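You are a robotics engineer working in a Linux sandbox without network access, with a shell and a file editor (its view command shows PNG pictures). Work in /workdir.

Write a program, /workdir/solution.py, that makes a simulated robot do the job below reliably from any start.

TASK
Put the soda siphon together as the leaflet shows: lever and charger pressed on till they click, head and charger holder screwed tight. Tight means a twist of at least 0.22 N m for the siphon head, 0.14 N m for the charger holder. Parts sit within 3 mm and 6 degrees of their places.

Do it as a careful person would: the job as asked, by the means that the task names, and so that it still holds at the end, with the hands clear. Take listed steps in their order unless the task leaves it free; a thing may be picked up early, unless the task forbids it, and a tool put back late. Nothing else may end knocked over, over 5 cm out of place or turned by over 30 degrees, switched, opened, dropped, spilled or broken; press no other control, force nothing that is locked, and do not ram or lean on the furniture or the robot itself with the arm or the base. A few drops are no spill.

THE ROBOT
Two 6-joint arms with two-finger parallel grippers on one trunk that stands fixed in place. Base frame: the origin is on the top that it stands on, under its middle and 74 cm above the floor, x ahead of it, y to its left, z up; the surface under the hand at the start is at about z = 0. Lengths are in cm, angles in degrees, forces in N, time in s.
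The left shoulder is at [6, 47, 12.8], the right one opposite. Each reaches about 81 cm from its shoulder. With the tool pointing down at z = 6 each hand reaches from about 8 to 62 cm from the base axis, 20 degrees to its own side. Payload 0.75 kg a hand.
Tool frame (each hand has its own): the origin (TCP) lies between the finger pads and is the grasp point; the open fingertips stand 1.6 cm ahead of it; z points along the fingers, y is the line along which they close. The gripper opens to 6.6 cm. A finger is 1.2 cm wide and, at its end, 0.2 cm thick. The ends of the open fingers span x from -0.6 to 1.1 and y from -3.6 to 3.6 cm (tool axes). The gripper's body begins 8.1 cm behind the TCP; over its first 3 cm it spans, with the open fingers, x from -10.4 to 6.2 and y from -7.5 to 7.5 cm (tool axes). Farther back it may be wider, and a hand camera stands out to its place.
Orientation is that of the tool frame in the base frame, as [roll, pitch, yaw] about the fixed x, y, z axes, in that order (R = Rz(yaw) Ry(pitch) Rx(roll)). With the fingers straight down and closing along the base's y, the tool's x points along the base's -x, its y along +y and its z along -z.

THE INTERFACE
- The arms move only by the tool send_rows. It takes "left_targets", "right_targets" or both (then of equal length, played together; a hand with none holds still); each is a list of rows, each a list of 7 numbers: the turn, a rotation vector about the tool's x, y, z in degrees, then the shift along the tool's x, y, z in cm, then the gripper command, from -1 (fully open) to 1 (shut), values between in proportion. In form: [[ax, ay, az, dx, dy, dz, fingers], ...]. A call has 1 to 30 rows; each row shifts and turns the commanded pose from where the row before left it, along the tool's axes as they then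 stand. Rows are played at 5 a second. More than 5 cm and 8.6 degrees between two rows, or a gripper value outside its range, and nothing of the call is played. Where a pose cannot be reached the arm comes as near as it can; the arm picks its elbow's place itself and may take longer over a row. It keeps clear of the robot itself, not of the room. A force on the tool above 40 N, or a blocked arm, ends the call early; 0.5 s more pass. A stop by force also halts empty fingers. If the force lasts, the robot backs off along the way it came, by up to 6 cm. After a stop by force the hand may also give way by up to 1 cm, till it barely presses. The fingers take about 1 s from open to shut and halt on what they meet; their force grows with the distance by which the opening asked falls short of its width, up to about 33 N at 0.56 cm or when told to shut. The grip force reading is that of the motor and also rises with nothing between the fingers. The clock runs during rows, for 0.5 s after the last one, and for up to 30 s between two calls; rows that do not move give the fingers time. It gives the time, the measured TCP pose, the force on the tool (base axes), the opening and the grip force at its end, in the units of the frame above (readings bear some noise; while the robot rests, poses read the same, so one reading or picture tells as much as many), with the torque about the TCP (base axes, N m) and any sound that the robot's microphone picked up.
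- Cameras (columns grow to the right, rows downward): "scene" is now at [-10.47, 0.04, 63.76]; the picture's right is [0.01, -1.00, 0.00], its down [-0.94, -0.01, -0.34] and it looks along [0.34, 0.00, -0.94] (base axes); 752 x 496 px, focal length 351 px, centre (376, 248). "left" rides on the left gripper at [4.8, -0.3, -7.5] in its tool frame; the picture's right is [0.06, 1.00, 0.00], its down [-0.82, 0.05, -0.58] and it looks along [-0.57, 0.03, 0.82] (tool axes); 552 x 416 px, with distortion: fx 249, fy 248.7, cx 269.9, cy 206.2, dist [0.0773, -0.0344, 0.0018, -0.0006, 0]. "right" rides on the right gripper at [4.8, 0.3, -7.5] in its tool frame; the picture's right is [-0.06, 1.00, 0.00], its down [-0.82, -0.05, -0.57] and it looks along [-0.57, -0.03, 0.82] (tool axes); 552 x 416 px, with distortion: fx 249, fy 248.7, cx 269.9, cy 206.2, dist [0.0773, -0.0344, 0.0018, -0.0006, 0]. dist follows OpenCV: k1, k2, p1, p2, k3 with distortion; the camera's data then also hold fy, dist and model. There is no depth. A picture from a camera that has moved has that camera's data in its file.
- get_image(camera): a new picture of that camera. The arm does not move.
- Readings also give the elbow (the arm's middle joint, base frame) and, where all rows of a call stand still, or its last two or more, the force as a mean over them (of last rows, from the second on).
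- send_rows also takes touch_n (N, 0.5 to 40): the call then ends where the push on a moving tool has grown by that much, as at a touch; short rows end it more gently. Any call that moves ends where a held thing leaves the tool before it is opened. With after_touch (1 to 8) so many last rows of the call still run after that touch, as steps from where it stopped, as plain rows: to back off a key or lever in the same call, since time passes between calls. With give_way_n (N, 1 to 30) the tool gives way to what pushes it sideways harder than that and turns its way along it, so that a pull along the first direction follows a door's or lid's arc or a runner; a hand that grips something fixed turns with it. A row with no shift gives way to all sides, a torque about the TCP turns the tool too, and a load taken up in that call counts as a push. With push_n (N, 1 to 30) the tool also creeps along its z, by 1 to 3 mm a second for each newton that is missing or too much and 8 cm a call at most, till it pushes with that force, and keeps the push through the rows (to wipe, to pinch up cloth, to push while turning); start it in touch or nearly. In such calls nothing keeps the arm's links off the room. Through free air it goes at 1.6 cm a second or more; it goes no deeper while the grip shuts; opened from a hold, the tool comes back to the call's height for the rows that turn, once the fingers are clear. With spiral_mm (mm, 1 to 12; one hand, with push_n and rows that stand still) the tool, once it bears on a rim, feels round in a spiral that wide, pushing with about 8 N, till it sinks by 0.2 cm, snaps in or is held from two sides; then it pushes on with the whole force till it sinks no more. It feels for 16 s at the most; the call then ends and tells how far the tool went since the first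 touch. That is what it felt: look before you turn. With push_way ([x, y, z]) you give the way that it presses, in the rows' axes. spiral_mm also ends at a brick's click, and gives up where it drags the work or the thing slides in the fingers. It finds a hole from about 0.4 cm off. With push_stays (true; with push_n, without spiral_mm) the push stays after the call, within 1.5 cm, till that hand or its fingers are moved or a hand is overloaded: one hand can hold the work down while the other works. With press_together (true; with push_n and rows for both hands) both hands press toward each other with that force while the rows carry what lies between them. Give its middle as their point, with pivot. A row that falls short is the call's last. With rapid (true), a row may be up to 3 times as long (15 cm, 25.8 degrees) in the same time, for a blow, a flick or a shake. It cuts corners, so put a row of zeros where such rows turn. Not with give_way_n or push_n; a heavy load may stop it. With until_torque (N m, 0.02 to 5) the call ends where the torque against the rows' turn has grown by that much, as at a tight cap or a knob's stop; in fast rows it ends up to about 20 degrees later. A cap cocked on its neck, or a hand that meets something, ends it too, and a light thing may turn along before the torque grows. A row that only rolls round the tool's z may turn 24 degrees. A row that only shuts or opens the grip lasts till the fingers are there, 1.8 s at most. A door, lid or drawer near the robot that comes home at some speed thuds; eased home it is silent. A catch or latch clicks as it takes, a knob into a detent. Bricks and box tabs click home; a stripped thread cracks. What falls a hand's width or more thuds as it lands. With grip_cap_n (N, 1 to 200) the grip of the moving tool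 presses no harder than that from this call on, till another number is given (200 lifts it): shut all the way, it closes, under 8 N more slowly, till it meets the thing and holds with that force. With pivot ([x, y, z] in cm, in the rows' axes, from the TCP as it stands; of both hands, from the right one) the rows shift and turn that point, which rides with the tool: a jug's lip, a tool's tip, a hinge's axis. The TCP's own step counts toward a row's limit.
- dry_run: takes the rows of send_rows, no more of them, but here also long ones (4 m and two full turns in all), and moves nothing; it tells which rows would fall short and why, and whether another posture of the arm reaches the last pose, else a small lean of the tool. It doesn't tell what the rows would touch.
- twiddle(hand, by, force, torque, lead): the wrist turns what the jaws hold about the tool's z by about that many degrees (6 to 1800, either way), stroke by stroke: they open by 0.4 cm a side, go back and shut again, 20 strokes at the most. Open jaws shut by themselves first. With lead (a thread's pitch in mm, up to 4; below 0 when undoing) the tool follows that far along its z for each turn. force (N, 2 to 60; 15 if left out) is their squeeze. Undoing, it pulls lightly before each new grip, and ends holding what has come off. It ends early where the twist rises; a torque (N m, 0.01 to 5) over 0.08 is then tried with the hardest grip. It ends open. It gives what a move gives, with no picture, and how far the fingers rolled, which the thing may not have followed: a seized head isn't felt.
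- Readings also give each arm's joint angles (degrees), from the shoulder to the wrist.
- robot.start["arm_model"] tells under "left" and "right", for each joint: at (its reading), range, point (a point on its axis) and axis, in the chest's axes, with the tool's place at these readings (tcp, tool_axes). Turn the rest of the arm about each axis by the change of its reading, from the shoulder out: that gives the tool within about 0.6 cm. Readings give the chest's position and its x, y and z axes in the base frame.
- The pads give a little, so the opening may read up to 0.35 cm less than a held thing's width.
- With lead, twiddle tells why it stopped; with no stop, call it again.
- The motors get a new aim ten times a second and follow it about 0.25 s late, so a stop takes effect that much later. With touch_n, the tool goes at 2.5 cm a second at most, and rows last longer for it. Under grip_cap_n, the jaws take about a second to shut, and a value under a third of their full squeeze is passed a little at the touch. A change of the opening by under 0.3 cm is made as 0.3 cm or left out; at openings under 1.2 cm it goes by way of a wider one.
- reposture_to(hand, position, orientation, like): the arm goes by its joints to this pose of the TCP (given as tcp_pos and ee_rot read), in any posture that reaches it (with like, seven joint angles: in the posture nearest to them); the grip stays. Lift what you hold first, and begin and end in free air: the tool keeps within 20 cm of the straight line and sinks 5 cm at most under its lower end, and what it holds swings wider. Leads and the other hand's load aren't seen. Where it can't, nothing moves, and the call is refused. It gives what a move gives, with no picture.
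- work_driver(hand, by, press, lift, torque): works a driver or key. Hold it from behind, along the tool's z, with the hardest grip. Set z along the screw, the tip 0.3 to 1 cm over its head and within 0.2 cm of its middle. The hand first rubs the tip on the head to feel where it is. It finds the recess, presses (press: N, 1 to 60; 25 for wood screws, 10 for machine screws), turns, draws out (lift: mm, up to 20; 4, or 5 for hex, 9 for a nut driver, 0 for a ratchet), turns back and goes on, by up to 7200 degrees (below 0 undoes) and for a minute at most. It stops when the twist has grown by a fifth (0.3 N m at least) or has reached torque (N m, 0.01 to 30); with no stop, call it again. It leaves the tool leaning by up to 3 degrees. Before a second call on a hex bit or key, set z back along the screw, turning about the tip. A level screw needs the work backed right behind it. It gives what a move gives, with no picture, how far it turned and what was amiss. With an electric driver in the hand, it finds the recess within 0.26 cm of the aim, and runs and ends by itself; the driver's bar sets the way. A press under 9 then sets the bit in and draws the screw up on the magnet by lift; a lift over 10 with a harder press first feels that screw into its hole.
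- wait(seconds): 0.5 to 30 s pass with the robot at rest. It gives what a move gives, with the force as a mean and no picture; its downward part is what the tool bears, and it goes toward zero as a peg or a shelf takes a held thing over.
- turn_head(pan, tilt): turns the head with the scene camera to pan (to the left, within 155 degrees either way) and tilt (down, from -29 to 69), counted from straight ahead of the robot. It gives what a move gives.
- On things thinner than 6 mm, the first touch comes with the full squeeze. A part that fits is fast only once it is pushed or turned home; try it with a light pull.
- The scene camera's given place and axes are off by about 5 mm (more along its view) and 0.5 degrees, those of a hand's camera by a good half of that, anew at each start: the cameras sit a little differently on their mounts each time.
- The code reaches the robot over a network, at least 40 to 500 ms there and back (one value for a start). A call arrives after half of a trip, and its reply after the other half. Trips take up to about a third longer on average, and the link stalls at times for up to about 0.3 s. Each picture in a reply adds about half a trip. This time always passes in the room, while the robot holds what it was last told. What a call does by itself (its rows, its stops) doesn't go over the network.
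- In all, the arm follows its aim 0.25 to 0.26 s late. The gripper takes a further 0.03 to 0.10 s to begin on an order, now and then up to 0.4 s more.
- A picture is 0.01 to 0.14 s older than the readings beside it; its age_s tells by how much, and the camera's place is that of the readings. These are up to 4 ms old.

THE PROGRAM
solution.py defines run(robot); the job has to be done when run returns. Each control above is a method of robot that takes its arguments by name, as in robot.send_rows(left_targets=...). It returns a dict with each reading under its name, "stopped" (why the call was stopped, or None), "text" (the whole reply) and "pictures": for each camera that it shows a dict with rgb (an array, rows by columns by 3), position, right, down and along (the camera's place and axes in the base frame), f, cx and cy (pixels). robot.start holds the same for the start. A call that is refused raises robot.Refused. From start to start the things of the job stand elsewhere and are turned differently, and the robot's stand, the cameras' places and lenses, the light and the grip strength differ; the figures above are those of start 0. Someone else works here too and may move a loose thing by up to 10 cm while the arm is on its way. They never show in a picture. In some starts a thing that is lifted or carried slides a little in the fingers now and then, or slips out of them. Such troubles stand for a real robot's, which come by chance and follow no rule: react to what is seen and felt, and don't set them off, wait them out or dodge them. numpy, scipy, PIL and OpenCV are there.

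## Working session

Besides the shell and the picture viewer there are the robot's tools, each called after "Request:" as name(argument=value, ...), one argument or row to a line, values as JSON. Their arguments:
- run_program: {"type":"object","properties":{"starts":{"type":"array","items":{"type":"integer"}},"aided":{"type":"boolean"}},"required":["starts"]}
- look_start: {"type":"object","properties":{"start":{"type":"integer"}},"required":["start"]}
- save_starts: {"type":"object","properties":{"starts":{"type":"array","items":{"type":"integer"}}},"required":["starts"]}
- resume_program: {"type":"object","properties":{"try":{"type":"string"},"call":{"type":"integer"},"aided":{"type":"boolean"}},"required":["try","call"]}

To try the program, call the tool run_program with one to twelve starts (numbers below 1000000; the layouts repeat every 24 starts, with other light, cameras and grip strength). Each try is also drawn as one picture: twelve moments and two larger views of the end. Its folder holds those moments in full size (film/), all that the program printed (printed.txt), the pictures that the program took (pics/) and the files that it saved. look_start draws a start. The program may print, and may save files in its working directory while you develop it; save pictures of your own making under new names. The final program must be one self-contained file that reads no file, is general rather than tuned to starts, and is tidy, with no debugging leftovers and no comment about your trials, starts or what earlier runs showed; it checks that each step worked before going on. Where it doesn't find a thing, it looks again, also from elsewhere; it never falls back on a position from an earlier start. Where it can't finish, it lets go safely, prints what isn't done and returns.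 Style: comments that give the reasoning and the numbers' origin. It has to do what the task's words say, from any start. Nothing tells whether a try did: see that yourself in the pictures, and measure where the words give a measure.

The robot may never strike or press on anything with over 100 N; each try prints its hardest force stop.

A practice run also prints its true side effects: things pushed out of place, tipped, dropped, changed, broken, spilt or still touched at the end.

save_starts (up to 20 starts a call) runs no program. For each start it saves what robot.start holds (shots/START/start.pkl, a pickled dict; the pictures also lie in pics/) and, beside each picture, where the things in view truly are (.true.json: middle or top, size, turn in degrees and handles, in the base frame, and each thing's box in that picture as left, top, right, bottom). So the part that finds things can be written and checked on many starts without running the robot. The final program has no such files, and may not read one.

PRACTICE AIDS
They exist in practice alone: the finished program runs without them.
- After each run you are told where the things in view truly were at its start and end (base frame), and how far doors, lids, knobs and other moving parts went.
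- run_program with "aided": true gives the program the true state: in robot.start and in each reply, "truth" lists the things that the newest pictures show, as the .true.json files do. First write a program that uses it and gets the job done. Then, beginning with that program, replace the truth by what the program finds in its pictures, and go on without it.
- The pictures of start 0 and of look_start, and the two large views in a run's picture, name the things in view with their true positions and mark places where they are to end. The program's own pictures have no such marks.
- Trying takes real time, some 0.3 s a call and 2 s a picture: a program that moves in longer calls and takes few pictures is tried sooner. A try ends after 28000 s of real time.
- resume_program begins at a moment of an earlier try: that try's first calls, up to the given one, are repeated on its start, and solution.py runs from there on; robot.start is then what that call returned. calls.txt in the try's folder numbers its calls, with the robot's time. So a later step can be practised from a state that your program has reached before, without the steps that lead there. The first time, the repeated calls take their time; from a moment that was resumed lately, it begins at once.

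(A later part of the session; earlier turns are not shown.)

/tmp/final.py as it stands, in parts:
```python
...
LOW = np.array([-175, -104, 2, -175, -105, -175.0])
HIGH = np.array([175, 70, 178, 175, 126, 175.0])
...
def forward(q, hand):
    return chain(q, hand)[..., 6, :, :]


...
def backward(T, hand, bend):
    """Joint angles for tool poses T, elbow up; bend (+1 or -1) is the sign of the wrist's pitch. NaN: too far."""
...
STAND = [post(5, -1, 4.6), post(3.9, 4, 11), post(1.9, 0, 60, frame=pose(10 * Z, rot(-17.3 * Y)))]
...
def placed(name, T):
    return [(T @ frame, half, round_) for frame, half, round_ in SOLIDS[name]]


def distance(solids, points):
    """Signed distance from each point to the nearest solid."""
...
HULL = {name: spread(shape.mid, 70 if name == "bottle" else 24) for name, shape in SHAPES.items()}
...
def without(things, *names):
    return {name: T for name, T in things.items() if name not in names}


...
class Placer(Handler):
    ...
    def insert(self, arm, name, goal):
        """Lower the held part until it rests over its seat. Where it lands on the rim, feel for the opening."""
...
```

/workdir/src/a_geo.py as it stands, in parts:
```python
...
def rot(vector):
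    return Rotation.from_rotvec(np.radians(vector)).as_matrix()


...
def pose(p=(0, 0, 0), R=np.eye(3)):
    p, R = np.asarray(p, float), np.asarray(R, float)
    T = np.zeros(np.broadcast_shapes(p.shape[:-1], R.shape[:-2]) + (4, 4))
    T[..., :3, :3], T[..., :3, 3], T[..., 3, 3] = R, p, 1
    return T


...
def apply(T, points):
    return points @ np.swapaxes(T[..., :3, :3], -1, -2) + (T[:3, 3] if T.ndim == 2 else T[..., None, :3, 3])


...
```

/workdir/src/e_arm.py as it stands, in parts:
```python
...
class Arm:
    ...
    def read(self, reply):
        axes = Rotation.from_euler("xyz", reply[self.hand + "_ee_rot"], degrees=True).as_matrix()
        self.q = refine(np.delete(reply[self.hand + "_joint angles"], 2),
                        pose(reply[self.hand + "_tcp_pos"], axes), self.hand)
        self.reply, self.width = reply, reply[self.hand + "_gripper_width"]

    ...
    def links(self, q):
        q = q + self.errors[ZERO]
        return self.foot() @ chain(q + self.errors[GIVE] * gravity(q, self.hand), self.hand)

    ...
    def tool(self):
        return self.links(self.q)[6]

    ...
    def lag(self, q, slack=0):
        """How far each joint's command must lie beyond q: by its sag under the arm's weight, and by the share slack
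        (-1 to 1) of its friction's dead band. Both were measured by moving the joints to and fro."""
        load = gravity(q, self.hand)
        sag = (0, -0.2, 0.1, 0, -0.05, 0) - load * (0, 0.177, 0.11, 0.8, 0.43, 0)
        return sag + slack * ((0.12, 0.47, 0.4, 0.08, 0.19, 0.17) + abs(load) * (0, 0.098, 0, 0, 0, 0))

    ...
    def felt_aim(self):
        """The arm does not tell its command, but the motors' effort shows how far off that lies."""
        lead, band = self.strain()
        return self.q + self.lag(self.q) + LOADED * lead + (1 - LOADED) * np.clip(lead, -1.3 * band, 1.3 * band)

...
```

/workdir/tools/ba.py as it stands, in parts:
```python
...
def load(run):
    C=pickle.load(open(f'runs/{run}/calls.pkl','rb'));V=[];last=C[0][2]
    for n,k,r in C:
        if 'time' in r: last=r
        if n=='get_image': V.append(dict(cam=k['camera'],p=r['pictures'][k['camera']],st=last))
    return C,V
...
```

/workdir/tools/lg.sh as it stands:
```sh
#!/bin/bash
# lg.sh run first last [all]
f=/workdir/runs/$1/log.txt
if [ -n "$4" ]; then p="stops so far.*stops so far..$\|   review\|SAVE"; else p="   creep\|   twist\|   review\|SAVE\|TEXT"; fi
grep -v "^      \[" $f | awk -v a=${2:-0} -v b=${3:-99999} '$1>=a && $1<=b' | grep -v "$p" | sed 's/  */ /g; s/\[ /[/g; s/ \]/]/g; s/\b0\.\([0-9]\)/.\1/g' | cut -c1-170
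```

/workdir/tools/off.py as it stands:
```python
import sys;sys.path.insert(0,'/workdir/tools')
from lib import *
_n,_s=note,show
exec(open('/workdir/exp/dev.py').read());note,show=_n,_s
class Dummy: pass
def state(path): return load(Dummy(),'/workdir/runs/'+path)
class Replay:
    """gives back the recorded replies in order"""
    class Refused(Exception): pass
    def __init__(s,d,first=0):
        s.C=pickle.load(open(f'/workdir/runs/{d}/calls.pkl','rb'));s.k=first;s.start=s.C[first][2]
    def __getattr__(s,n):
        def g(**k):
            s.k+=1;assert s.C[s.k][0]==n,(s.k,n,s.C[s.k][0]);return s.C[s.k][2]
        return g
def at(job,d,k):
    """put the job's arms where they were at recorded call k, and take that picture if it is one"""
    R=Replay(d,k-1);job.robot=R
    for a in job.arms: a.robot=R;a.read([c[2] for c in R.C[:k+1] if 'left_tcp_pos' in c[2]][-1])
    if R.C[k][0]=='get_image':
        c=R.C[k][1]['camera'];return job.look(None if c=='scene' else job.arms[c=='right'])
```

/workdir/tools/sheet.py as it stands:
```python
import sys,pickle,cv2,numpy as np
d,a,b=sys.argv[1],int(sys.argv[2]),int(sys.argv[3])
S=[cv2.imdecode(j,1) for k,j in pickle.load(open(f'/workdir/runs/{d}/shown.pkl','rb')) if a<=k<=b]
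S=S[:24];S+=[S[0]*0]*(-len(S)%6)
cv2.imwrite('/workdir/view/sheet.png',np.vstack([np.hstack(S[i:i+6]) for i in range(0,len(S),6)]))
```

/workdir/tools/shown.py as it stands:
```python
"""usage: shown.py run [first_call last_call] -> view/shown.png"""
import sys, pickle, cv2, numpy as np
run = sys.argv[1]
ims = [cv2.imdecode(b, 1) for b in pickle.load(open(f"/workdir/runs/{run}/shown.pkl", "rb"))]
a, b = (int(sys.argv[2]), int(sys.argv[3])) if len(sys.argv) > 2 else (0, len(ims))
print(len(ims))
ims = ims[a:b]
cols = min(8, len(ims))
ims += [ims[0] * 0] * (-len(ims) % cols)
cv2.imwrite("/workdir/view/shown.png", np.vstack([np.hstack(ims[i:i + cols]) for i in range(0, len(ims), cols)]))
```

```bash
cd /workdir && export OMP_NUM_THREADS=1 OPENBLAS_NUM_THREADS=1 && cat tools/lib.py | head -30; cat > /tmp/a.py <<'EOF'
import sys;sys.path.insert(0,'/workdir/tools')
from off import *
d='062_start231'
job=state(d+'/state_10_0.pkl');arm=job.arms[0]
C=Replay(d).C
for k in range(147,158):
    n,kw,r=C[k]
    print(k,n,{a:(len(b) if isinstance(b,list) else b) for a,b in kw.items()}, r.get('left_tcp_pos'),r.get('left_force'),r.get('left_gripper_width'),r.get('heard'),r.get('time'))
EOF
python3 /tmp/a.py; sed -n '170,182p' runs/062_start231/calls.txt | cut -c1-200; tools/lg.sh 049_start207 0 400 | grep "dip tube" | tail -22
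```

```text
import sys,pickle,json,glob,time,os
_R='/workdir/'
for _f in sorted(glob.glob(_R+'src/*.py')): exec(compile(open(_f).read(),_f,'exec'))
def note(*a):pass
def show(*a,**k):pass
sys.path.insert(0,_R+'tools')
from sheet import sheet
np.set_printoptions(precision=2,suppress=True,linewidth=200)
def overlay(view,items,things=(),box_=None,sz=None,gain=1.):
    """items: (shape,T)"""
    O=[view.outline(s,T,things) for s,T in items]
    H,W=view.rgb.shape[:2];A=np.array([[1.,0,0],[0,1,0]]);size=(W,H)
    if sz:
        u=np.concatenate([view.project(apply(T,s.mid[::7])) for s,T in items]);lo=np.clip(u.min(0),0,[W,H]);hi=np.clip(u.max(0),0,[W,H]);c=(lo+hi)/2;k=sz/((hi-lo).max()*1.15+24)
        A=np.array([[k,0,sz/2-k*c[0]],[0,k,sz/2-k*c[1]]]);size=(sz,sz)
    im=cv2.warpAffine(view.rgb[...,::-1],A,size,flags=cv2.INTER_CUBIC);im=(255*(im/255)**(1/gain)).astype(np.uint8)
    for P,u,n,l,p in O:
        if not len(u): continue
        off,sure=view.edges(u,n,p,1.5)
        for q,g in zip(u@A[:,:2].T+A[:,2],sure*ramp(abs(off),1.6,.6)): cv2.circle(im,tuple((q*16).astype(int)),14,(0,255,0) if g>.4 else (255,0,255),-1,cv2.LINE_AA,4)
    return im
170 355.3 s send_rows
171 356.6 s send_rows
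172 357.8 s send_rows
173 359.3 s send_rows
174 359.4 s get_image
175 361.2 s send_rows
176 362.5 s send_rows
177 363.7 s send_rows
178 365.0 s send_rows
179 366.3 s send_rows
180 367.6 s send_rows
181 369.0 s send_rows
182 369.2 s get_image
 54 find dip tube .73 [.78 -20.54 .62] [-0. 0. 1.]
 54 sighted dip tube .74 [-.05 .01 -.09 -0. -0. -0.]
138 STEP place dip tube 310.30
138 take dip tube 11.05 left [92.51 36.1 49.16 6.89 56.28 -12.18] [-.61 -0. -.79] (0, 0, 14.7)
141 sighted dip tube .54 [-.06 .18 .06 0. 0. -0.]
143 sighted dip tube .55 [-.01 .11 .06 -0. 0. -0.]
143 sighted dip tube .50 [.03 .06 .06 -0. 0. 0.]
150 grip dip tube .87 22.30
152 in hand dip tube .73 .74 .73 [-.26 .03 .11 -.09 -.7 .06] [-.45 .04 .36 -.12 -2.02 .11]
154 in hand dip tube .32 .21 .18 [.01 .02 -.02 -.08 .03 .06] [2.88 -.05 -3.19 .12 13.86 -.08]
156 in hand dip tube .50 .61 .61 [-.04 -.02 .03 .08 -.19 -.06] [-.48 -.02 .37 .04 -2.19 -.07]
158 in hand dip tube .38 .33 .33 [.05 .04 -.03 -.1 .29 .08] [.64 .04 -.31 -.11 3.55 .08]
167 lowered dip tube [0. 0.] 12.62 [.04 -.05] [.43 .09 -.23]
168 in hand dip tube .34 .24 .25 [-.05 -0. .04 .01 -.21 -.01] [-.11 .13 .09 -.41 -.49 .33]
172 lowered dip tube [0. 0.] .16 [.07 -.08] [-.05 .23 .44]
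176 seated dip tube .71 [-.03 -.01 .22 -.61 .21 0.]
197 sighted dip tube .48 [-.18 -.04 .02 0. -0. -0.]Traceback (most recent call last):
  File "/tmp/a.py", line 2, in <module>
    from off import *
  File "/workdir/tools/off.py", line 2, in <module>
    from lib import *
  File "/workdir/tools/lib.py", line 7, in <module>
    from sheet import sheet
  File "/workdir/tools/sheet.py", line 2, in <module>
    d,a,b=sys.argv[1],int(sys.argv[2]),int(sys.argv[3])
          ~~~~~~~~^^^
IndexError: list index out of range
```

```bash
cd /workdir && cat src/f_view.py src/g_find.py
```

```text
# ---------------------------------------------------------------- pictures

def ramp(value, zero, one):
    return np.clip((value - zero) / (one - zero), 0, 1)


def sample(image, pixels):
    pixels = pixels.astype(np.float32)
    flat = pixels.reshape(-1, 2)
    flat = np.r_[flat, np.zeros((-len(flat) % 256, 2), np.float32)].reshape(-1, 256, 2)
    if not flat.size:
        return np.zeros(pixels.shape[:-1] + image.shape[2:], np.float32)
    out = cv2.remap(image, flat, None, cv2.INTER_LINEAR, borderMode=cv2.BORDER_REPLICATE)
    return out.reshape((-1,) + image.shape[2:])[:pixels.size // 2].reshape(pixels.shape[:-1] + image.shape[2:])


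def given_pose(picture):
    axes = Rotation.from_matrix(np.array([picture["right"], picture["down"], picture["along"]]).T)
    return pose(picture["position"], axes.as_matrix())


class View:
    """A picture with its lens, its place (camera), and what of the robot was in the way when it was taken."""

    def __init__(self, picture, arms=(), arm=None):
        self.rgb, self.given, self.arm = picture["rgb"], given_pose(picture), arm
        self.camera = self.given
        self.focal = np.array([picture["f"], picture.get("fy", picture["f"])])
        self.centre = np.array([picture["cx"], picture["cy"]]) - 0.5   # counted from the first pixel's middle
        self.lens = np.array(picture.get("dist", np.zeros(5)), float)
        self.tool = self.fingers = self.wood = None
        self.maps, self.held = {}, []   # held: shape and pose of a part in the fingers, which hides what is behind it
        if arm:
            # The camera's given place lies a millimetre off the arm's reading, by which the arm is steered.
            self.q = arm.q
            self.fingers = Shape(*(finger_shape(arm.width, side, 0.12) for side in (1, -1)), grain=9)
            self.locate()
        self.spheres = np.concatenate([np.zeros((0, 4))] + [a.spheres()[len(HAND) * (a is arm):] for a in arms]
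                                      + [a.finger_spheres() for a in arms if a is not arm])

    def locate(self):
        self.tool, self.camera = self.arm.links(self.q)[6], self.arm.camera(self.q)

    @property
    def eye(self):
        return self.camera[:3, 3]

    def project(self, points):
        local = (points - self.eye) @ self.camera[:3, :3]
        x, y = np.moveaxis(local[..., :2] / np.maximum(local[..., 2:], 0.01), -1, 0)
        k1, k2, p1, p2, k3 = self.lens
        rr = np.minimum(x * x + y * y, 2.6)  # the lens model holds only inside the picture
        radial = 1 + rr * (k1 + rr * (k2 + rr * k3))
        bent = [x * radial + 2 * p1 * x * y + p2 * (rr + 2 * x * x), y * radial + p1 * (rr + 2 * y * y) + 2 * p2 * x * y]
        return np.stack(bent, -1) * self.focal + self.centre

    def bearings(self, pixels):
        """Unit rays through these pixels, in the camera's axes."""
        flat = ((pixels - self.centre) / self.focal).reshape(-1, 1, 2)
        flat = cv2.undistortPointsIter(flat, np.eye(3), self.lens, None, None, (3, 30, 1e-9)).reshape(-1, 2)
        return unit(np.c_[flat, np.ones(len(flat))])

    def sees(self, points, things=()):
        """Which points are in the picture, and hidden neither by the robot nor by things (name, pose)."""
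        pixels = self.project(points)
        seen = ((pixels > 3) & (pixels < np.array(self.rgb.shape[1::-1]) - 4)).all(1)
        seen &= (points - self.eye) @ self.camera[:3, 2] > 1
        seen[seen] = ~blocked(STAND, self.spheres, self.eye, points[seen])
        screens = [(SHAPES[name], T) for name, T in things] + self.held + [(self.fingers, self.tool)] * bool(self.arm)
        for shape, T in screens:
            local, eye = apply(inv(T), points), apply(inv(T), self.eye)
            near = seen & (norm(np.cross(unit(local - eye), shape.centre - eye), axis=1) < shape.radius)
            if near.any():
                seen[near] = ~shape.hides(eye, local[near])
        return seen

    def table_colours(self):
        """Colours from the middle of the table, which is mostly bare wood."""
        points = np.mgrid[2:23, -32:33, 0:1].reshape(3, -1).T * 1.0
        return sample(self.rgb, self.project(points[self.sees(points)]))

    def paint(self, name):
        """How much each pixel looks like this paint (0 to 255). Colours are taken as log ratios to the bare wood,
        which cancels the camera's brightness and cast: a neutral surface has warm = -0.28 and yellow = -0.44."""
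        if name not in self.maps:
            r, g, b = np.log((self.rgb + np.float32(8)) / (self.wood + 8).astype(np.float32)).transpose(2, 0, 1)
            light, warm, yellow = g, r - g, g - b
            neutral = -warm - yellow
            self.maps[name] = np.uint8(255 * {
                "black": lambda: np.maximum(ramp((r + g) / 2, -0.6, -1.25) * ramp(abs(warm), 0.9, 0.6),
                                            0.8 / 255 * self.paint("grey")),  # its sheen
                "red": lambda: ramp(warm, 0.25, 0.7),
                "teal": lambda: ramp(warm, -0.4, -0.9),
                "gold": lambda: ramp(yellow - 2 * warm, 0.12, 0.5) * ramp(yellow, -0.05, 0.15) * ramp(light, -1.2, -0.6),
                "white": lambda: ramp(neutral, 0.25, 0.6) * ramp(light, -0.5, 0.0) * ramp(warm, -0.9, -0.6),
                "paper": lambda: ramp(neutral, 0.2, 0.45) * ramp(light, -0.4, 0.0),
                "pale": lambda: ramp(neutral, 0.1, 0.45) * ramp(light, -1.0, -0.5) * ramp(warm, -0.75, -0.45),
                "grey": lambda: ramp(neutral, 0.35, 0.8) * ramp(light, 0.15, -0.15) * ramp(light, -1.5, -1.0)
                * ramp(warm, -0.9, -0.6),
                "birch": lambda: ramp(light - warm, 0.05, 0.3) * ramp(neutral, 0.5, 0.35) * ramp(yellow, 0.35, 0.2),
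                "wood": lambda: ramp(abs(warm), 0.16, 0.08) * ramp(abs(yellow - 0.08), 0.3, 0.2) * ramp(light, -0.9, -0.6),
            }[name]())
        return self.maps[name]

    def amount(self, name, pixels):
        """How much of this paint there is at these pixels (0 to 1)."""
        return sample(self.paint(name), pixels) / np.float32(255)

    def outline(self, shape, T, things=()):
        """The shape's visible edges at pose T: points, pixels, outward normals, lengths in pixels, and paints."""
        mid, run, out, inner, outer = shape.outline(apply(inv(T), self.eye), T[2, :3])
        flip = inner == "any"
        paints, out = np.where(flip, outer, inner), np.where(flip[:, None], -out, out)
        points = apply(T, mid)
        keep = (paints != "") & (paints != "any")
        keep[keep] = self.sees(points[keep], things)
        points, pixels = points[keep], self.project(points[keep])
        along = self.project(points + 0.1 * run[keep] @ T[:3, :3].T) - pixels
        normals = unit(along[:, ::-1] * (1, -1))
        normals *= np.sign((normals * (self.project(points + 0.02 * out[keep] @ T[:3, :3].T) - pixels)).sum(1))[:, None]
        return points, pixels, normals, np.minimum(10 * norm(along, axis=1), 6), paints[keep]

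    def contrast(self, pixels, normals, paints, depth=1.5):
        """How much more of its paint lies just inside each edge than just outside (pixels: edges, ..., 2)."""
        out = np.zeros(pixels.shape[:-1])
        step = depth * normals.reshape((-1,) + (1,) * (pixels.ndim - 2) + (2,))
        for name in set(paints):
            k = paints == name
            out[k] = self.amount(name, pixels[k] - step[k]) - self.amount(name, pixels[k] + step[k])
        return out

    def edges(self, pixels, normals, paints, reach):
        """Along each normal: how far off the likeliest true edge is, in pixels, and how sure that is (0 to 1)."""
        offsets = np.arange(-np.ceil(reach) - 1, np.ceil(reach) + 1.1, 0.5)
        line = pixels[:, None] + offsets[:, None] * normals[:, None]
        colours = sample(cv2.GaussianBlur(self.rgb.astype(np.float32), (0, 0), 0.6), line)
        slope = norm(colours[:, 2:] - colours[:, :-2], axis=2)
        before, here, after, offsets = slope[:, :-2], slope[:, 1:-1], slope[:, 2:], offsets[2:-2]
        sure = ramp(self.contrast(line[:, 2:-2], normals, paints), 0.03, 0.4) * ramp(here, 2, 9)
        merit = sure * np.sqrt(here) * (here >= before) * (here > after) * np.exp(-(offsets / reach) ** 2)
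        i, k = np.arange(len(pixels)), merit.argmax(1)
        bulge = (before - after)[i, k] / np.minimum((before - 2 * here + after)[i, k], -1e-6)
        return offsets[k] + 0.25 * np.clip(bulge, -1, 1), sure[i, k] * (merit[i, k] > 0)


def imagined(view, tool):
    """The view's outlook if the tool were at that pose."""
    other, step = copy.copy(view), tool @ inv(view.tool)
    other.tool, other.camera, other.held = tool, step @ view.camera, [(shape, step @ T) for shape, T in view.held]
    return other


TRIALS = np.r_[np.zeros((1, 6)), np.random.default_rng(0).normal(size=(1500, 6))]


def fit(shape, start, views, spread_, things=(), frame=None, trust=1.0):
    """The pose near start at which the shape's edges lie on those in the pictures, and the share that does.
    spread_ is how far it may have shifted and turned, along and about the axes of frame; trust weighs each view."""
    frame = pose(start[:3, 3]) if frame is None else frame
    pivot, axes, spread_ = frame[:3, 3], frame[:3, :3], np.array(spread_, float)
    x, found, total = np.zeros(6), 0.0, 0.0

    def moved():
        return frame @ pose(x[:3], rot(x[3:])) @ inv(frame) @ start

    def outlines():
        """Each view's edges, and how their pixels move with x."""
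        for view in views:
            points, pixels, normals, length, paints = view.outline(shape, moved(), things)
            if len(points) > 3:
                slope = np.stack([view.project(points + 0.01 * a) - pixels for a in np.eye(3)], -1) * 100
                lever = (points - pivot - axes @ x[:3])[:, None]
                flow = np.concatenate([slope @ axes, np.radians(np.cross(lever, slope) @ axes)], -1)
                yield view, pixels, normals, length, paints, flow

    for scale in (1, 0.3):  # first by trial, since the nearest edge need not be the right one
        steps = (scale * spread_ * TRIALS).astype(np.float32)
        merit = -0.5 * (((x + steps) / spread_) ** 2).sum(1)
        for view, pixels, normals, length, paints, flow in outlines():
            k = slice(None, None, len(pixels) // 50 + 1)
            tried = pixels[k, None] + steps @ flow[k].transpose(0, 2, 1)
            merit += 0.6 * trust * k.step * length[k] @ view.contrast(tried, normals[k], paints[k], 1 + scale)
        x = x + steps[merit.argmax()]
    # A seventh unknown is how far blur has moved all edges outward (some 0.4 px), which would pass for nearness.
    for span in (4, 2.5, 1.5, 1.5):
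        H, pull, found, total = np.diag(np.r_[spread_, 0.4] ** -2), np.r_[-x / spread_ ** 2, 0], 0.0, 0.0
        for view, pixels, normals, length, paints, flow in outlines():
            off, sure = view.edges(pixels, normals, paints, span)
            J = np.c_[np.einsum("ni,nij->nj", normals, flow), np.ones(len(off))]
            weight = trust * length * sure / (1 + (2 * off / span) ** 2) / span ** 2
            H += J.T @ (J * weight[:, None])
            pull += J.T @ (weight * off)
            found += (length * sure * ramp(abs(off), 1.6, 0.6)).sum()
            total += length.sum()
        x = x + np.linalg.solve(H, pull)[:6]
    return moved(), found / (total + 15)


def on_leaflet(across, up):
    return np.array([(x, 0.5 * s, 0.866 * s) for x in across for s in up])


def find_leaflet(view):
    """The leaflet's pose: the one that covers the most paper and has bare wood before it and on both sides."""
    zones = [(on_leaflet(np.linspace(-20, 20, 9), (1, 4, 9, 16)), 2), (on_leaflet((-22.5, -24), (0, 3, 6, 9)), -1),
             (on_leaflet((22.5, 24), (0, 3, 6, 9)), -1), (on_leaflet(np.linspace(-21, 21, 12), (-1, -2)) * (1, 2, 0), -1)]
    paper = cv2.blur(view.paint("paper").astype(np.float32) - view.paint("wood"), (5, 5))

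    def merits(grid):
        T, total = pose(grid * (1, 1, 0), spin(Z, grid[:, 2])), 0
        for points, weight in zones:
            pixels = view.project(apply(T, points))
            total += weight * (sample(paper, pixels) * ((pixels > 0) & (pixels < paper.shape[::-1])).all(-1)).mean(1)
        return total

    def best(grid):
        return grid[np.concatenate([merits(part) for part in np.array_split(grid, 20)]).argmax()]

    grid = np.mgrid[-40:51:2, -40:41:2, -180:180:6].reshape(3, -1).T * 1.0
    grid = grid[(spin(Z, grid[:, 2])[:, :2, 1] * grid[:, :2]).sum(1) > 4]  # it faces the robot
    for step in (0.7, 0.25):
        grid = best(grid) + np.mgrid[-4:5, -4:5, -4:5].reshape(3, -1).T * (step, step, 2.5 * step)
    x, y, yaw = best(grid)
    return fit(SHAPES["leaflet"], pose((x, y, 0), rot(yaw * Z)), [view], (1, 1, 0.01, 0.1, 0.1, 2))[0]


# ---------------------------------------------------------------- finding parts

def ring(radius, z, x=0.0):
    return [(x + a, b, z) for a, b in hoop(radius, 4)]


def rod(a, b, count=4):
    return list(np.linspace(a, b, count))


# Points of each part that show the same paint from whichever side it is seen.
MARKS = {
    "bottle": {"teal": ring(1.5, 3) + ring(1.5, 7) + ring(2, 12)},
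    "block": {"birch": [(x, y, 3) for x in (-8.5, -3, 3, 8.5) for y in (-2.6, 2.6)]},
    "dip tube": {"grey": ring(0.8, 13.9), "pale": rod((0, 0, 5), (0, 0, 11))},
    "head": {"black": [(0, -3, 3.45), (0, -4.2, 3.3), (0, -5, 2.1)], "gold": ring(0.75, 4.6, SOCKET), "white": ring(1, 4.5)},
    "holder": {"black": ring(0.8, 0.8) + ring(0.8, 3.5) + ring(0.8, 6.2)},
    "charger": {"gold": rod((0, 0, 0.4), (0, 0, 1.5), 2) + ring(0.5, 3) + ring(0.5, 5.8)},
    "lever": {"black": ring(0.5, 0.8) + rod((0.4, 1.5, 1.35), (0.4, 4.8, 0.4), 3) + rod((-0.4, 1.5, 1.35), (-0.4, 4.8, 0.4), 3)},
    "neck tube": {"white": ring(1.1, 4.8), "pale": ring(0.6, 0.8) + ring(0.6, 2.5)},
    "gasket": {"red": ring(1, 0.6)},
}
ROUND = ("bottle", "flank", "neck tube", "dip tube", "gasket", "charger", "holder")


def resting(name, tilt=0, side=0):
    """The part's pose on the table, its middle over the origin, when it is tipped by tilt toward this side of its own."""
    R = rot(tilt * Y) @ rot(-side * Z)
    return pose(-(R @ SHAPES[name].centre) * (1, 1, 0) - (SHAPES[name].quads @ R[2]).min() * Z, R)


# How each part may lie: first as it is laid out, then as it may end up after a fall. The latter are the stable faces of
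# its convex hull.
RESTS = {name: [resting(name)] for name in MARKS}
RESTS["dip tube"] = [pose(0.6 * Z), resting("dip tube", 85.8)]
RESTS["neck tube"] += [resting("neck tube", 85.3), resting("neck tube", 180)]
RESTS["head"] += [resting("head", *way) for way in ((53, -30), (97, 77), (97, -162), (137, -151), (139, 83), (155, -68))]
RESTS["charger"] = [resting("charger", 90)]
RESTS["holder"] = [resting("holder", 90), resting("holder"), resting("holder", 180)]


def as_it_lies(name, T):
    return resting(name, angle_between(T[2, :3], Z), heading(-T[2, :3]))


def fallen(name, T):
    return bool(abs(T[2, 2] - RESTS[name][0][2, 2]) > 0.1)


def pivots(name, T):
    """Whether the part is round and stands on an end, so that its turn on the table is all one."""
    return name in ROUND and abs(T[2, 2]) > 0.9


GRID = np.mgrid[-30:46:0.6, -54:54:0.6, 0:1].transpose(1, 2, 3, 0)[:, :, 0]


def agreement(views, paint, height):
    """A map of the table: the mean amount of this paint at this height, over the views that see the spot."""
    points, total, count = GRID.reshape(-1, 3) + height * Z, 0, 0.3
    for view in views:
        if round(height) not in view.maps:
            view.maps[round(height)] = view.sees(points)
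        seen = view.maps[round(height)]
        total, count = total + seen * view.amount(paint, view.project(points)), count + seen
    return (total / count).reshape(GRID.shape[:2])


def search(name, rest, views, things):
    """Likely poses of the part on the table: where the views agree on its paint, then where on all its marks."""
    marks = [(paint, apply(rest, np.array(points, float)), 1 / len(MARKS[name])) for paint, points in MARKS[name].items()]
    paint, anchor = marks[0][0], marks[0][1].mean(0)
    around = np.c_[hoop(1.3, 12).clip(-1, 1) * (np.ptp(apply(rest, HULL[name]), axis=0)[:2] / 2 + 1), [anchor[2]] * 12]
    marks.append((paint, around, -1))
    grid = GRID + anchor[2] * Z
    taken = distance(STAND + [s for thing in things.items() if thing[0] not in (name, "block") for s in placed(*thing)], grid)
    votes, size = agreement(views, paint, anchor[2]), 3 if name in ("block", "bottle") else 1
    votes = cv2.GaussianBlur(votes, (0, 0), size) - cv2.GaussianBlur(votes, (0, 0), 4 * size)
    votes *= ramp(cv2.GaussianBlur(agreement(views, "wood", 0), (0, 0), 9), 0.15, 0.4) * (taken > 0.9)
    peaks = np.argwhere((votes == cv2.dilate(votes, np.ones((7, 7)))) & (votes > 0.05))
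    turns = np.arange(0, 360, 360 if pivots(name, rest) else 10)
    shifts = np.mgrid[-1:1:13j, -1:1:13j, 0:1].reshape(3, -1).T * np.clip(np.ptp(marks[0][1][:, :2]) / 2, 1.2, 4)
    found = []
    for peak in peaks[np.argsort(-votes[tuple(peaks.T)])][:10]:
        spot = grid[tuple(peak)]
        T = pose((spot + shifts)[:, None], spin(Z, turns * 1.0)) @ pose(-anchor)
        near = [view for view in views if view.sees(spot[None])[0]]
        merit = sum(weight * view.amount(paint, view.project(apply(T, points))).mean(-1)
                    for view in near for paint, points, weight in marks) / (len(near) + 0.3)
        if near:
            # The marks hardly tell a part's two ends apart, so the best of the opposite turns is tried too.
            first = merit.max(0).argmax()
            for k in {first, np.where(abs(wrap(turns - turns[first])) > 120, merit.max(0), -1).argmax()}:
                found.append((merit[:, k].max(), T[merit[:, k].argmax(), k] @ rest))
    return [T for merit, T in sorted(found, key=lambda pair: -pair[0])[:5] if merit > 0.2]


def nearest(name, T, views):
    """The six closest of the views that show the part at this pose."""
    points = apply(T, HULL[name])
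    return sorted((view for view in views if view.sees(points).mean() > 0.15),
                  key=lambda view: norm(view.eye - points.mean(0)))[:6]


def on_table(name, T, views, things, shift=0.5):
    """Fit a part that rests on the table or on the bottle. Its lean is then known, but for a head that has fallen over."""
    yaw, lean = 0.01 if pivots(name, T) else 6, 3 if name == "head" and fallen(name, T) else 0.01
    others = [thing for thing in things.items() if thing[0] != name]
    return fit(SHAPES[name], T, nearest(name, T, views), (shift, shift, 0.1, lean, lean, yaw), others,
               pose(apply(T, SHAPES[name].centre)))


def end_for_end(T, views, things):
    """The holder's pose turned end for end, its share, and how strongly the views speak for it (above 0: more than for
    T). The closed end is rounded and ribbed; the ribs run on past the middle, so the stripes there are that end's."""
    (T, share), (other, rival) = (on_table("holder", P, views, things, 0.2) for P in (T, T @ pose(7 * Z, rot(180 * X))))
    around, z = np.meshgrid(np.radians(np.arange(0, 360, 7.5)), np.r_[1.7:2.4:6j, 3.2:3.8:6j, 4.6:5.3:6j])
    normals = np.stack([np.cos(around), np.sin(around), 0 * z], -1)
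    points, unlike = apply(T, 1.33 * normals + z[..., None] * Z), np.full(2, 1e-9)
    for view in views:
        facing = (normals @ T[:3, :3].T * unit(view.eye - points)).sum(-1) > 0.6
        seen = (facing & view.sees(points.reshape(-1, 3)).reshape(z.shape)).all(0)
        grey = np.log(sample(view.rgb, view.project(points)).mean(-1) + 10).reshape(3, 6, -1).mean(1)
        stripes = np.roll(grey, 1, 1) - np.roll(grey, -1, 1)
        unlike += (abs(stripes[::2] - stripes[1]) * seen).sum(1) / norm(view.eye - T[:3, 3]) ** 2
    return other, rival, 10 * (rival - share) + np.log(unlike[1] / unlike[0])   # each term is about 1 in a clear case


def find(name, views, things):
    """The part's best pose in these views, and its share. Unless it is seen to lie as it was laid out, all rests are tried."""
    best, fixed = (None, 0.0), STAND + placed("leaflet", things["leaflet"])
    for k, rest in enumerate(RESTS[name]):
        for T in search(name, rest, views, things):
            T, share = on_table(name, T, views, things)
            if share > best[1] and distance(fixed if k else STAND, apply(T, HULL[name])).min() > -0.5:
                best = T, share
        if k == 0 and best[1] > 0.45:
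            break
    if name == "holder" and best[1]:
        T, share, odds = end_for_end(best[0], views, things)
        best = (T, share) if odds > 0 else best
    return best
```

```bash
cd /workdir && export OMP_NUM_THREADS=1 OPENBLAS_NUM_THREADS=1 && mv tools/sheet.py tools/shown.py && ls tools/__pycache__ ; grep -ho "sheet([^;]*" tools/*.py | head -8
```

```text
sheet(ims,3,'view/a.png')
sheet(ims,4,'view/b.png')
sheet(ims,3,'view/a.png')
sheet(ims,3,'view/a.png')
sheet(ims,3,'view/a.png')
sheet(ims,3,'view/a.png')
sheet([ims[i] for i in (1,5,7,11,12,13,14,15,16,18,19,20)],4,'view/b.png',.9)
sheet(ims,12,'/workdir/view/p.png',1,[f'{b[0]},{b[1]} {b[2]}' for b in bad[:60]])ls: cannot access 'tools/__pycache__': No such file or directory
```

```bash
cd /workdir && export OMP_NUM_THREADS=1 OPENBLAS_NUM_THREADS=1 && cat > tools/sheet.py <<'EOF'
import cv2,numpy as np
def sheet(ims,cols,path,scale=1,labels=None):
    h=max(i.shape[0] for i in ims);w=max(i.shape[1] for i in ims)
    S=[cv2.copyMakeBorder(np.ascontiguousarray(i),0,h-i.shape[0],0,w-i.shape[1],0) for i in ims]
    for i,l in zip(S,labels or []):
        cv2.putText(i,str(l),(3,13),0,.45,(0,0,0),3);cv2.putText(i,str(l),(3,13),0,.45,(0,255,255),1)
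    S+=[S[0]*0]*(-len(S)%cols)
    im=np.vstack([np.hstack(S[i:i+cols]) for i in range(0,len(S),cols)])
    cv2.imwrite(path if path[0]=='/' else '/workdir/'+path,cv2.resize(im,None,fx=scale,fy=scale,interpolation=cv2.INTER_AREA))
EOF
python3 /tmp/a.py; cat src/d_body.py
```

```text
147 send_rows {'left_targets': 3} [-0.16, -21.57, 16.06] [-1.4, -26.7, 14.6] 2.16 None 317.6
148 send_rows {'left_targets': 3} [-0.24, -21.55, 16.14] [-2.3, -23.1, 5.1] 2.16 None 318.9
149 send_rows {'left_targets': 4, 'grip_cap_n': 20} [-0.23, -21.56, 16.37] [-0.5, -13.6, 4.3] 0.86 None 321.0
150 send_rows {'left_targets': 7} [-0.24, -21.75, 20.49] [0.6, 7.8, -0.9] 0.86 None 323.0
151 get_image {'camera': 'left'} None None None None None
152 send_rows {'left_targets': 21} [-0.25, 15.09, 33.22] [0.4, -14.7, 7.1] 0.86 None 328.2
153 get_image {'camera': 'left'} None None None None None
154 send_rows {'left_targets': 13} [4.79, 12.84, 28.26] [6.2, -15.2, 6.0] 0.86 None 332.6
155 get_image {'camera': 'left'} None None None None None
156 send_rows {'left_targets': 17} [5.05, 17.85, 28.15] [4.7, -12.7, 6.6] 0.86 None 337.1
157 get_image {'camera': 'left'} None None None None None


# ---------------------------------------------------------------- room
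# The arms are sets of balls (x, y, z, radius); everything else is boxes and cylinders.

def balls(a, b, count):
    return np.linspace(a, b, count)


def solid(low, high, round_=False, frame=np.eye(4)):
    low, high = np.array(low, float), np.array(high, float)
    return frame @ pose((low + high) / 2), (high - low) / 2, round_


def post(radius, z0, z1, x=0.0, y=0.0, frame=np.eye(4)):
    return solid((x - radius, y - radius, z0), (x + radius, y + radius, z1), True, frame)


# The robot's fixed parts, from pictures: the camera mast, and each arm's plate, column and rear box.
STAND = [post(5, -1, 4.6), post(3.9, 4, 11), post(1.9, 0, 60, frame=pose(10 * Z, rot(-17.3 * Y)))]
for y in (47, -47):
    STAND += [post(10.4, -1, 1.1, 6, y), post(7, 0, 9, 6, y), post(5.5, 8, 15.5, 6, y),
              solid((-14, y - 5.5, -1), (0, y + 5.5, 6.5))]

# The controller stalls an arm that, by its readings, would enter this larger shell by 0 to 1 cm (mapped with dry runs).
SHELL = STAND[:3]
for y in (47, -47):
    SHELL += [post(11.3, -1, 9, 6, y), post(5.5, 8, 17.3, 6, y), solid((-15.4, y - 6.3, -1), (0, y + 6.3, 9.6))]

SOLIDS = {
    "bottle": [post(3.15, 0, 13.2), post(1.45, 13, 15.4)],
    "neck tube": [post(1.4, 0, 4.8)],
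    "dip tube": [post(0.5, 0, 15.3), post(1.4, 13.7, 14)],
    "gasket": [post(1.35, 0, 0.8)],
    "head": [post(2.05, 0, 4.6), post(0.55, 4, 5.5), post(1.15, 2.6, 4.7, SOCKET), solid((-0.55, -6, 1), (0.55, -2, 4))],
    "lever": [solid((-0.8, -0.8, 0), (0.8, 5.3, 1.7))],
    "charger": [post(0.9, 0, 6.5)],
    "holder": [post(1.35, 0, 7)],
    "block": [solid((-9.5, -3.5, 0), (9.5, 3.5, 3))],
    # The board with all that stands under it, and whatever it may hide from the camera behind it.
    "leaflet": [solid((-21.3, 0, -20), (21.3, 30.7, 0.4), frame=turn(60 * X)), solid((-34, 18, 0), (34, 50, 27))],
    # What screwing needs round the bottle's axis: room for the fingers and the spout, and for the hand's body.
    "work": [post(6.4, 14, 21), post(14, 24, 60)],
}

OPEN = 6.6              # the widest opening
PAD_X, TIP = 0.3, 1.6   # the fingers' centre line, and their tips, in the tool's frame
TIPS = pose((PAD_X, 0, TIP))
HAND = np.r_[balls((-0.4, -6.3, -9.2, 2.1), (-0.4, 6.3, -9.2, 2.1), 7),      # rail
             balls((1.1, -6.3, -9.2, 2.1), (1.1, 6.3, -9.2, 2.1), 7),
             balls((3.4, 0, -8.8, 1.0), (5.1, 0, -8.4, 1.7), 2),             # hand camera
             balls((-1.6, 0, -12, 3.6), (-9.4, 0, -12, 3.7), 4),             # motor and bracket
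             balls((0, 0, -15.5, 4.2), (0, 0, -20, 4.2), 3)]                 # wrist
FOREARM = balls((0, 0, 0, 3.8), (0, 0, 25, 3.8), 8)
UPPER_ARM = balls((0, 0, 7, 3.6), (0, 0, 30, 3.6), 7)


def finger_section(z):
    """Half the width, and the thickness, of the wedge-shaped finger at this z of the tool's frame."""
    back = np.minimum(TIP - z, 7.6)
    return 0.52 + 0.27 * back, 0.2 + 0.36 * back


def finger_balls(opening):
    z = np.array([1.5, 1.1, 0.5, -0.3, -1.3, -2.6, -4.1, -5.8, -7.2])
    half, thick = finger_section(z)
    return np.concatenate([np.c_[PAD_X + edge * (half - thick / 2), side * (min(opening, OPEN) + thick) / 2, z, 0.56 * thick]
                           for side in (1, -1) for edge in (1, -1)])


def finger_shape(opening, side, spare):
    """One finger as the hand camera sees it, made larger by spare on all sides."""
    rings = []
    for z in (-8, -8, -5, TIP + spare, TIP + spare):
        half, thick = finger_section(z - (z < 0))
        rings.append(np.c_[oblong(2 * (half + spare), thick + 2 * spare) + (PAD_X, side * (opening + thick) / 2),
                           [z] * 4])
    rings[0], rings[-1] = rings[0] * 0 + rings[0].mean(0), rings[-1] * 0 + rings[-1].mean(0)
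    return np.array(rings), "black"


def placed(name, T):
    return [(T @ frame, half, round_) for frame, half, round_ in SOLIDS[name]]


def distance(solids, points):
    """Signed distance from each point to the nearest solid."""
    flat = points.reshape(-1, 3).astype(np.float32)
    best = np.full(len(flat), 99.0, np.float32)
    for frame, half, round_ in solids:
        frame, half = frame.astype(np.float32), half.astype(np.float32)
        x, y, z = abs(frame[:3, :3].T @ (flat - frame[:3, 3]).T)
        x, y = (np.hypot(x, y) - half[0], np.float32(-99)) if round_ else (x - half[0], y - half[1])
        z = z - half[2]
        outside = np.sqrt(np.maximum(x, 0) ** 2 + np.maximum(y, 0) ** 2 + np.maximum(z, 0) ** 2)
        best = np.minimum(best, outside + np.minimum(np.maximum(np.maximum(x, y), z), 0))
    return best.reshape(points.shape[:-1])


def blocked(solids, spheres, eye, points):
    """Which points are hidden from eye by these solids and balls."""
    rays = points - eye
    hidden = np.zeros(len(rays), bool)
    for frame, half, round_ in solids:
        half = half * ((0.85, 0.85, 1) if round_ else 1)
        start, way = (eye - frame[:3, 3]) @ frame[:3, :3], rays @ frame[:3, :3] + 1e-9
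        a, b = (-half - start) / way, (half - start) / way
        enter, leave = np.minimum(a, b).max(1), np.maximum(a, b).min(1)
        hidden |= (enter < leave) & (leave > 0) & (enter < 1)
    centres, length = spheres[:, :3] - eye, norm(rays, axis=1)[:, None]
    along = (rays / length) @ centres.T
    inside = (centres ** 2).sum(1) - along ** 2 < spheres[:, 3] ** 2
    return hidden | (inside & (along > 0) & (along < length - spheres[:, 3])).any(1)


def spread(points, count):
    """So many of the points, as far from each other as can be."""
    chosen, far = [], norm(points - points.mean(0), axis=1)
    for _ in range(count):
        chosen.append(points[far.argmax()])
        far = np.minimum(far if len(chosen) > 1 else np.inf, norm(points - chosen[-1], axis=1))
    return np.array(chosen)


HULL = {name: spread(shape.mid, 70 if name == "bottle" else 24) for name, shape in SHAPES.items()}
```

```bash
cd /workdir && export OMP_NUM_THREADS=1 OPENBLAS_NUM_THREADS=1 && cat > /tmp/a.py <<'EOF'
import sys;sys.path.insert(0,'/workdir/tools')
from off import *
d='062_start231'
job=state(d+'/state_10_0.pkl');arm=job.arms[0]
j2=state(d+'/state_10_1.pkl');load=j2.arms[0].load[1];print(load)
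C=Replay(d).C
at(job,d,150);q0=arm.q.copy();T=forward(arm.felt_aim(),'left')
things=without(job.things,'dip tube')
print(job.things['block'][:3,3],job.things['dip tube'][:3,3])
for row in [[0]*7]+C[152][1]['left_targets']:
    T=T@pose(row[3:6],rot(np.array(row[:3],float)))
    q=backward(T,'left',1);q=q-arm.lag(q)
    P=arm.links(q)[6]@load;pts=apply(P,HULL['dip tube'])
    print(q,P[:3,3],P[:3,2],'stand %.2f'%distance(STAND,pts).min(),{n:round(float(distance(placed(n,t),pts).min()),1) for n,t in things.items() if distance(placed(n,t),pts).min()<4})
EOF
python3 /tmp/a.py
```

```text
[[-0.76 -0.   -0.65  9.92]
 [-0.    1.   -0.    0.01]
 [ 0.65 -0.   -0.76 12.35]
 [ 0.    0.    0.    1.  ]]
[  0.76 -20.45  -0.03] [  0.72 -20.48   0.61]
[93.72 56.74 13.83  5.46 70.84 -8.63] [  0.43 -20.49   3.12] [-0.01 -0.05  1.  ] stand 15.22 {'block': 0.1}
[nan nan nan nan nan nan] [nan nan nan] [nan nan nan] stand nan {}
[nan nan nan nan nan nan] [nan nan nan] [nan nan nan] stand nan {}
[ 92.43  51.78  14.58   8.09  76.78 -15.1 ] [  1.62 -17.94   7.34] [-0.04 -0.06  1.  ] stand 13.56 {}
[ 91.83  48.03  19.77   9.48  77.24 -18.66] [  2.1  -16.44   8.14] [-0.06 -0.08  1.  ] stand 12.43 {}
[ 91.07  44.18  24.56  11.2   78.68 -23.03] [  2.65 -14.5    9.14] [-0.08 -0.09  0.99] stand 10.68 {}
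[ 90.16  39.79  29.82  13.26  80.67 -28.27] [  3.22 -12.1   10.31] [-0.1  -0.11  0.99] stand 8.59 {}
[ 89.11  34.87  35.62  15.62  83.07 -34.28] [ 3.74 -9.27 11.62] [-0.12 -0.13  0.98] stand 6.27 {}
[ 87.96  29.55  41.86  18.22  85.77 -40.86] [ 4.12 -6.09 12.96] [-0.14 -0.13  0.98] stand 4.04 {}
[ 86.76  24.01  48.32  20.94  88.62 -47.74] [ 4.3  -2.69 14.25] [-0.15 -0.13  0.98] stand 3.36 {}
[ 85.56  18.5   54.74  23.67  91.5  -54.62] [ 4.23  0.75 15.4 ] [-0.16 -0.12  0.98] stand 3.45 {}
[ 84.41  13.24  60.85  26.27  94.25 -61.2 ] [ 3.92  4.07 16.36] [-0.15 -0.11  0.98] stand 4.66 {}
[ 83.36   8.46  66.4   28.66  96.77 -67.19] [ 3.42  7.1  17.1 ] [-0.14 -0.09  0.99] stand 6.35 {}
[ 82.45   4.3   71.23  30.73  98.97 -72.41] [ 2.82  9.74 17.65] [-0.12 -0.07  0.99] stand 8.33 {}
[ 81.69   0.85  75.24  32.45 100.79 -76.74] [ 2.2  11.92 18.03] [-0.1  -0.05  0.99] stand 10.11 {}
[ 81.09  -1.89  78.43  33.83 102.24 -80.19] [ 1.63 13.65 18.29] [-0.08 -0.04  1.  ] stand 11.63 {'bottle': 3.3, 'neck tube': 3.1}
[ 80.62  -4.01  80.89  34.89 103.37 -82.86] [ 1.14 14.99 18.47] [-0.07 -0.03  1.  ] stand 12.88 {'bottle': 3.0, 'neck tube': 2.7}
[ 80.25  -5.68  82.83  35.73 104.25 -84.95] [ 0.73 16.03 18.59] [-0.05 -0.02  1.  ] stand 13.90 {'bottle': 3.1, 'neck tube': 2.8}
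[ 79.94  -7.1   84.47  36.44 105.   -86.74] [ 0.37 16.92 18.69] [-0.04 -0.01  1.  ] stand 14.78 {'bottle': 3.2, 'neck tube': 2.9}
[ 79.94  -7.1   84.47  36.44 105.   -86.74] [ 0.37 16.92 18.69] [-0.04 -0.01  1.  ] stand 14.78 {'bottle': 3.2, 'neck tube': 2.9}
[ 79.94  -7.1   84.47  36.44 105.   -86.74] [ 0.37 16.92 18.69] [-0.04 -0.01  1.  ] stand 14.78 {'bottle': 3.2, 'neck tube': 2.9}
[ 79.94  -7.1   84.47  36.44 105.   -86.74] [ 0.37 16.92 18.69] [-0.04 -0.01  1.  ] stand 14.78 {'bottle': 3.2, 'neck tube': 2.9}
```

```bash
cd /workdir && export OMP_NUM_THREADS=1 OPENBLAS_NUM_THREADS=1 && cat > /tmp/a.py <<'EOF'
import sys;sys.path.insert(0,'/workdir/tools')
from off import *
print(LOW,HIGH)
for d,ks in (('062_start231',(148,149,150)),('049_start207',(149,150,151))):
    job=state(d+'/state_10_0.pkl');arm=job.arms[0]
    for k in ks:
        at(job,d,k);print(d,k,arm.q,arm.tool[:3,3],arm.tool[:3,2])
import re
for f in sorted(glob.glob('/workdir/runs/06[2]*/log.txt')+glob.glob('/workdir/runs/058*/log.txt')):
    d=f.split('/')[3];L=open(f).read()
    C=Replay(d).C;out=[]
    for m in re.finditer(r'(\d+) take ([a-z ]+) \S+ (\w+) [\s\S]*?(\d+) grip ([a-z ]+) ',L):
        k,h=int(m[4]),m[3]
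        a,b=C[k][2],C[k+1][2]
        if h+'_tcp_pos' not in b: continue
        out.append(f"{m[2][:4]} {b[h+'_tcp_pos'][2]-a[h+'_tcp_pos'][2]:.1f}/{b[h+'_joint angles'][3]:.0f}")
    print(d,out)
EOF
python3 /tmp/a.py
```

```text
[-175. -104.    2. -175. -105. -175.] [175.  70. 178. 175. 126. 175.]
062_start231 148 [ 93.67  47.01  38.3    6.49  54.54 -10.89] [  0.47 -20.73  16.45] [-0.16 -0.61 -0.78]
062_start231 149 [ 93.65  47.01  37.9    6.52  54.82 -10.98] [  0.47 -20.74  16.68] [-0.16 -0.61 -0.78]
062_start231 150 [93.68 55.44 13.51  5.5  70.67 -8.57] [  0.46 -20.8   20.76] [-0.16 -0.61 -0.78]
049_start207 149 [ 93.27  43.8   43.63   6.79  53.25 -11.68] [  0.84 -19.69  16.59] [-0.16 -0.6  -0.78]
049_start207 150 [ 93.44  43.91  43.92   6.53  52.35 -11.49] [  0.74 -19.87  16.42] [-0.16 -0.61 -0.78]
049_start207 151 [93.48 45.5  33.48  5.7  60.82 -9.77] [  0.75 -19.81  20.36] [-0.16 -0.61 -0.78]
058_start208 ['bott 2.0/124', 'neck 1.8/142', 'dip  3.9/111', 'gask 1.9/143', 'head 2.0/123', 'leve 1.9/110', 'char 4.0/123', 'hold 2.2/74']
058_start209 ['neck 2.0/119', 'neck 2.0/78', 'dip  3.8/33', 'gask 2.0/113', 'head 1.9/76', 'leve 1.9/124', 'char 2.0/109', 'hold 2.0/113']
058_start210 ['bott 2.3/135', 'neck 2.0/84', 'dip  3.9/112', 'gask 2.0/46', 'head 2.0/139', 'leve 2.0/90', 'char 1.8/113', 'char 1.8/62', 'hold 1.8/118']
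058_start211 ['neck 2.0/86', 'neck 2.0/105', 'dip  4.0/125', 'gask 2.0/120', 'bott 2.3/132', 'head 2.0/143', 'leve 3.0/114', 'leve 1.9/134', 'char 2.1/120', 'char 1.9/67', 'hold 1.9/116']
058_start212 ['neck 2.0/43', 'dip  4.9/28', 'gask 2.0/134', 'gask 2.0/61', 'head 1.8/107', 'leve 1.9/106', 'char 1.8/103', 'hold 2.1/141']
058_start213 ['bott 1.7/69', 'neck 1.9/127', 'dip  4.0/110', 'gask 0.0/142', 'gask 2.0/137', 'head 2.0/146', 'leve 2.2/50', 'char 1.9/144', 'char 1.9/124', 'hold 8.0/102']
058_start214 ['bott 2.2/53', 'neck 2.1/119', 'dip  3.9/125', 'gask 2.0/148', 'head 2.0/142', 'leve 2.0/115', 'char 5.0/111', 'hold 2.0/93']
058_start215 ['neck 2.0/130', 'neck 1.9/70', 'dip  4.1/38', 'gask 2.0/60', 'head 1.9/95', 'leve 2.0/112', 'char 2.1/129', 'char 1.9/72', 'hold 2.0/120']
058_start216 ['bott 2.2/130', 'neck 2.0/122', 'dip  3.8/143', 'gask 2.0/67', 'head 1.8/112', 'leve 1.9/100', 'char 0.0/103', 'hold 1.9/100']
058_start217 ['neck 2.0/124', 'neck 1.9/113', 'dip  3.9/126', 'gask 2.0/142', 'head 1.8/61', 'leve 1.9/141', 'leve 2.1/64', 'char 2.0/115', 'hold 2.0/41']
058_start218 ['bott 1.9/76', 'neck 2.0/114', 'dip  3.9/124', 'gask 2.0/146', 'head 1.9/82', 'leve 2.0/57', 'char 2.0/136', 'hold 2.0/150']
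058_start219 ['neck 2.0/136', 'dip  4.0/118', 'gask 5.9/46', 'bott 2.1/124', 'head 1.8/106', 'leve 2.0/145', 'char 1.8/64', 'hold 1.8/96']
062_start220 ['bott 2.3/133', 'neck 3.0/112', 'dip  4.2/102', 'gask 2.1/141', 'head 1.9/97', 'leve 6.1/57', 'leve 2.1/126', 'char 2.2/150', 'hold 1.9/148']
062_start221 ['neck 2.0/138', 'dip  4.0/121', 'dip  4.1/118', 'gask 2.0/132', 'bott 1.8/67', 'head 1.9/130', 'leve 2.0/148', 'char 6.3/131', 'hold 2.0/137']
062_start222 ['neck 5.0/146', 'dip  3.9/113', 'gask 1.8/105', 'bott 2.0/72', 'head 3.9/105', 'leve 1.9/148', 'char 2.0/117', 'char 2.0/130', 'hold 2.0/149']
062_start223 ['bott 1.9/59', 'neck 2.0/133', 'dip  3.9/115', 'gask 2.0/125', 'head 1.8/118', 'leve 1.9/83', 'char 1.9/147', 'hold 1.8/149']
062_start224 ['bott 2.1/108', 'neck 2.0/139', 'dip  3.9/114', 'gask 3.1/89', 'head 2.2/123', 'leve 2.0/78', 'char 1.9/153', 'hold 2.0/138']
062_start225 ['bott 2.7/133']
062_start226 ['bott 2.2/128', 'neck 1.9/126', 'dip  3.8/108', 'gask 1.9/136', 'head 4.9/90', 'leve 8.0/110', 'leve 2.0/128', 'char 2.1/129', 'hold 2.1/101']
062_start227 ['bott 1.8/77', 'neck 2.0/128', 'dip  3.9/105', 'gask 1.9/104', 'head 1.5/49', 'leve 1.7/41', 'char 2.2/138', 'hold 2.0/102']
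062_start228 ['bott 1.7/68', 'neck 2.0/121', 'dip  4.0/110', 'gask 2.1/124', 'head 1.9/129', 'leve 2.0/120', 'leve 2.3/68', 'char 2.0/113', 'hold 2.1/128']
062_start229 ['neck 2.0/142', 'dip  4.0/117', 'gask 2.0/62', 'head 2.0/137', 'leve 2.1/58', 'char 1.9/69', 'hold 2.0/142']
062_start230 ['bott 2.1/107', 'neck 1.9/141', 'dip  3.9/95', 'gask 1.8/132', 'bott 1.8/97', 'bott 1.8/70', 'head 1.7/78', 'leve 1.9/148', 'char 1.8/146', 'hold 1.9/127']
062_start231 ['bott 2.0/103', 'neck 1.7/58', 'dip  4.1/14']
```

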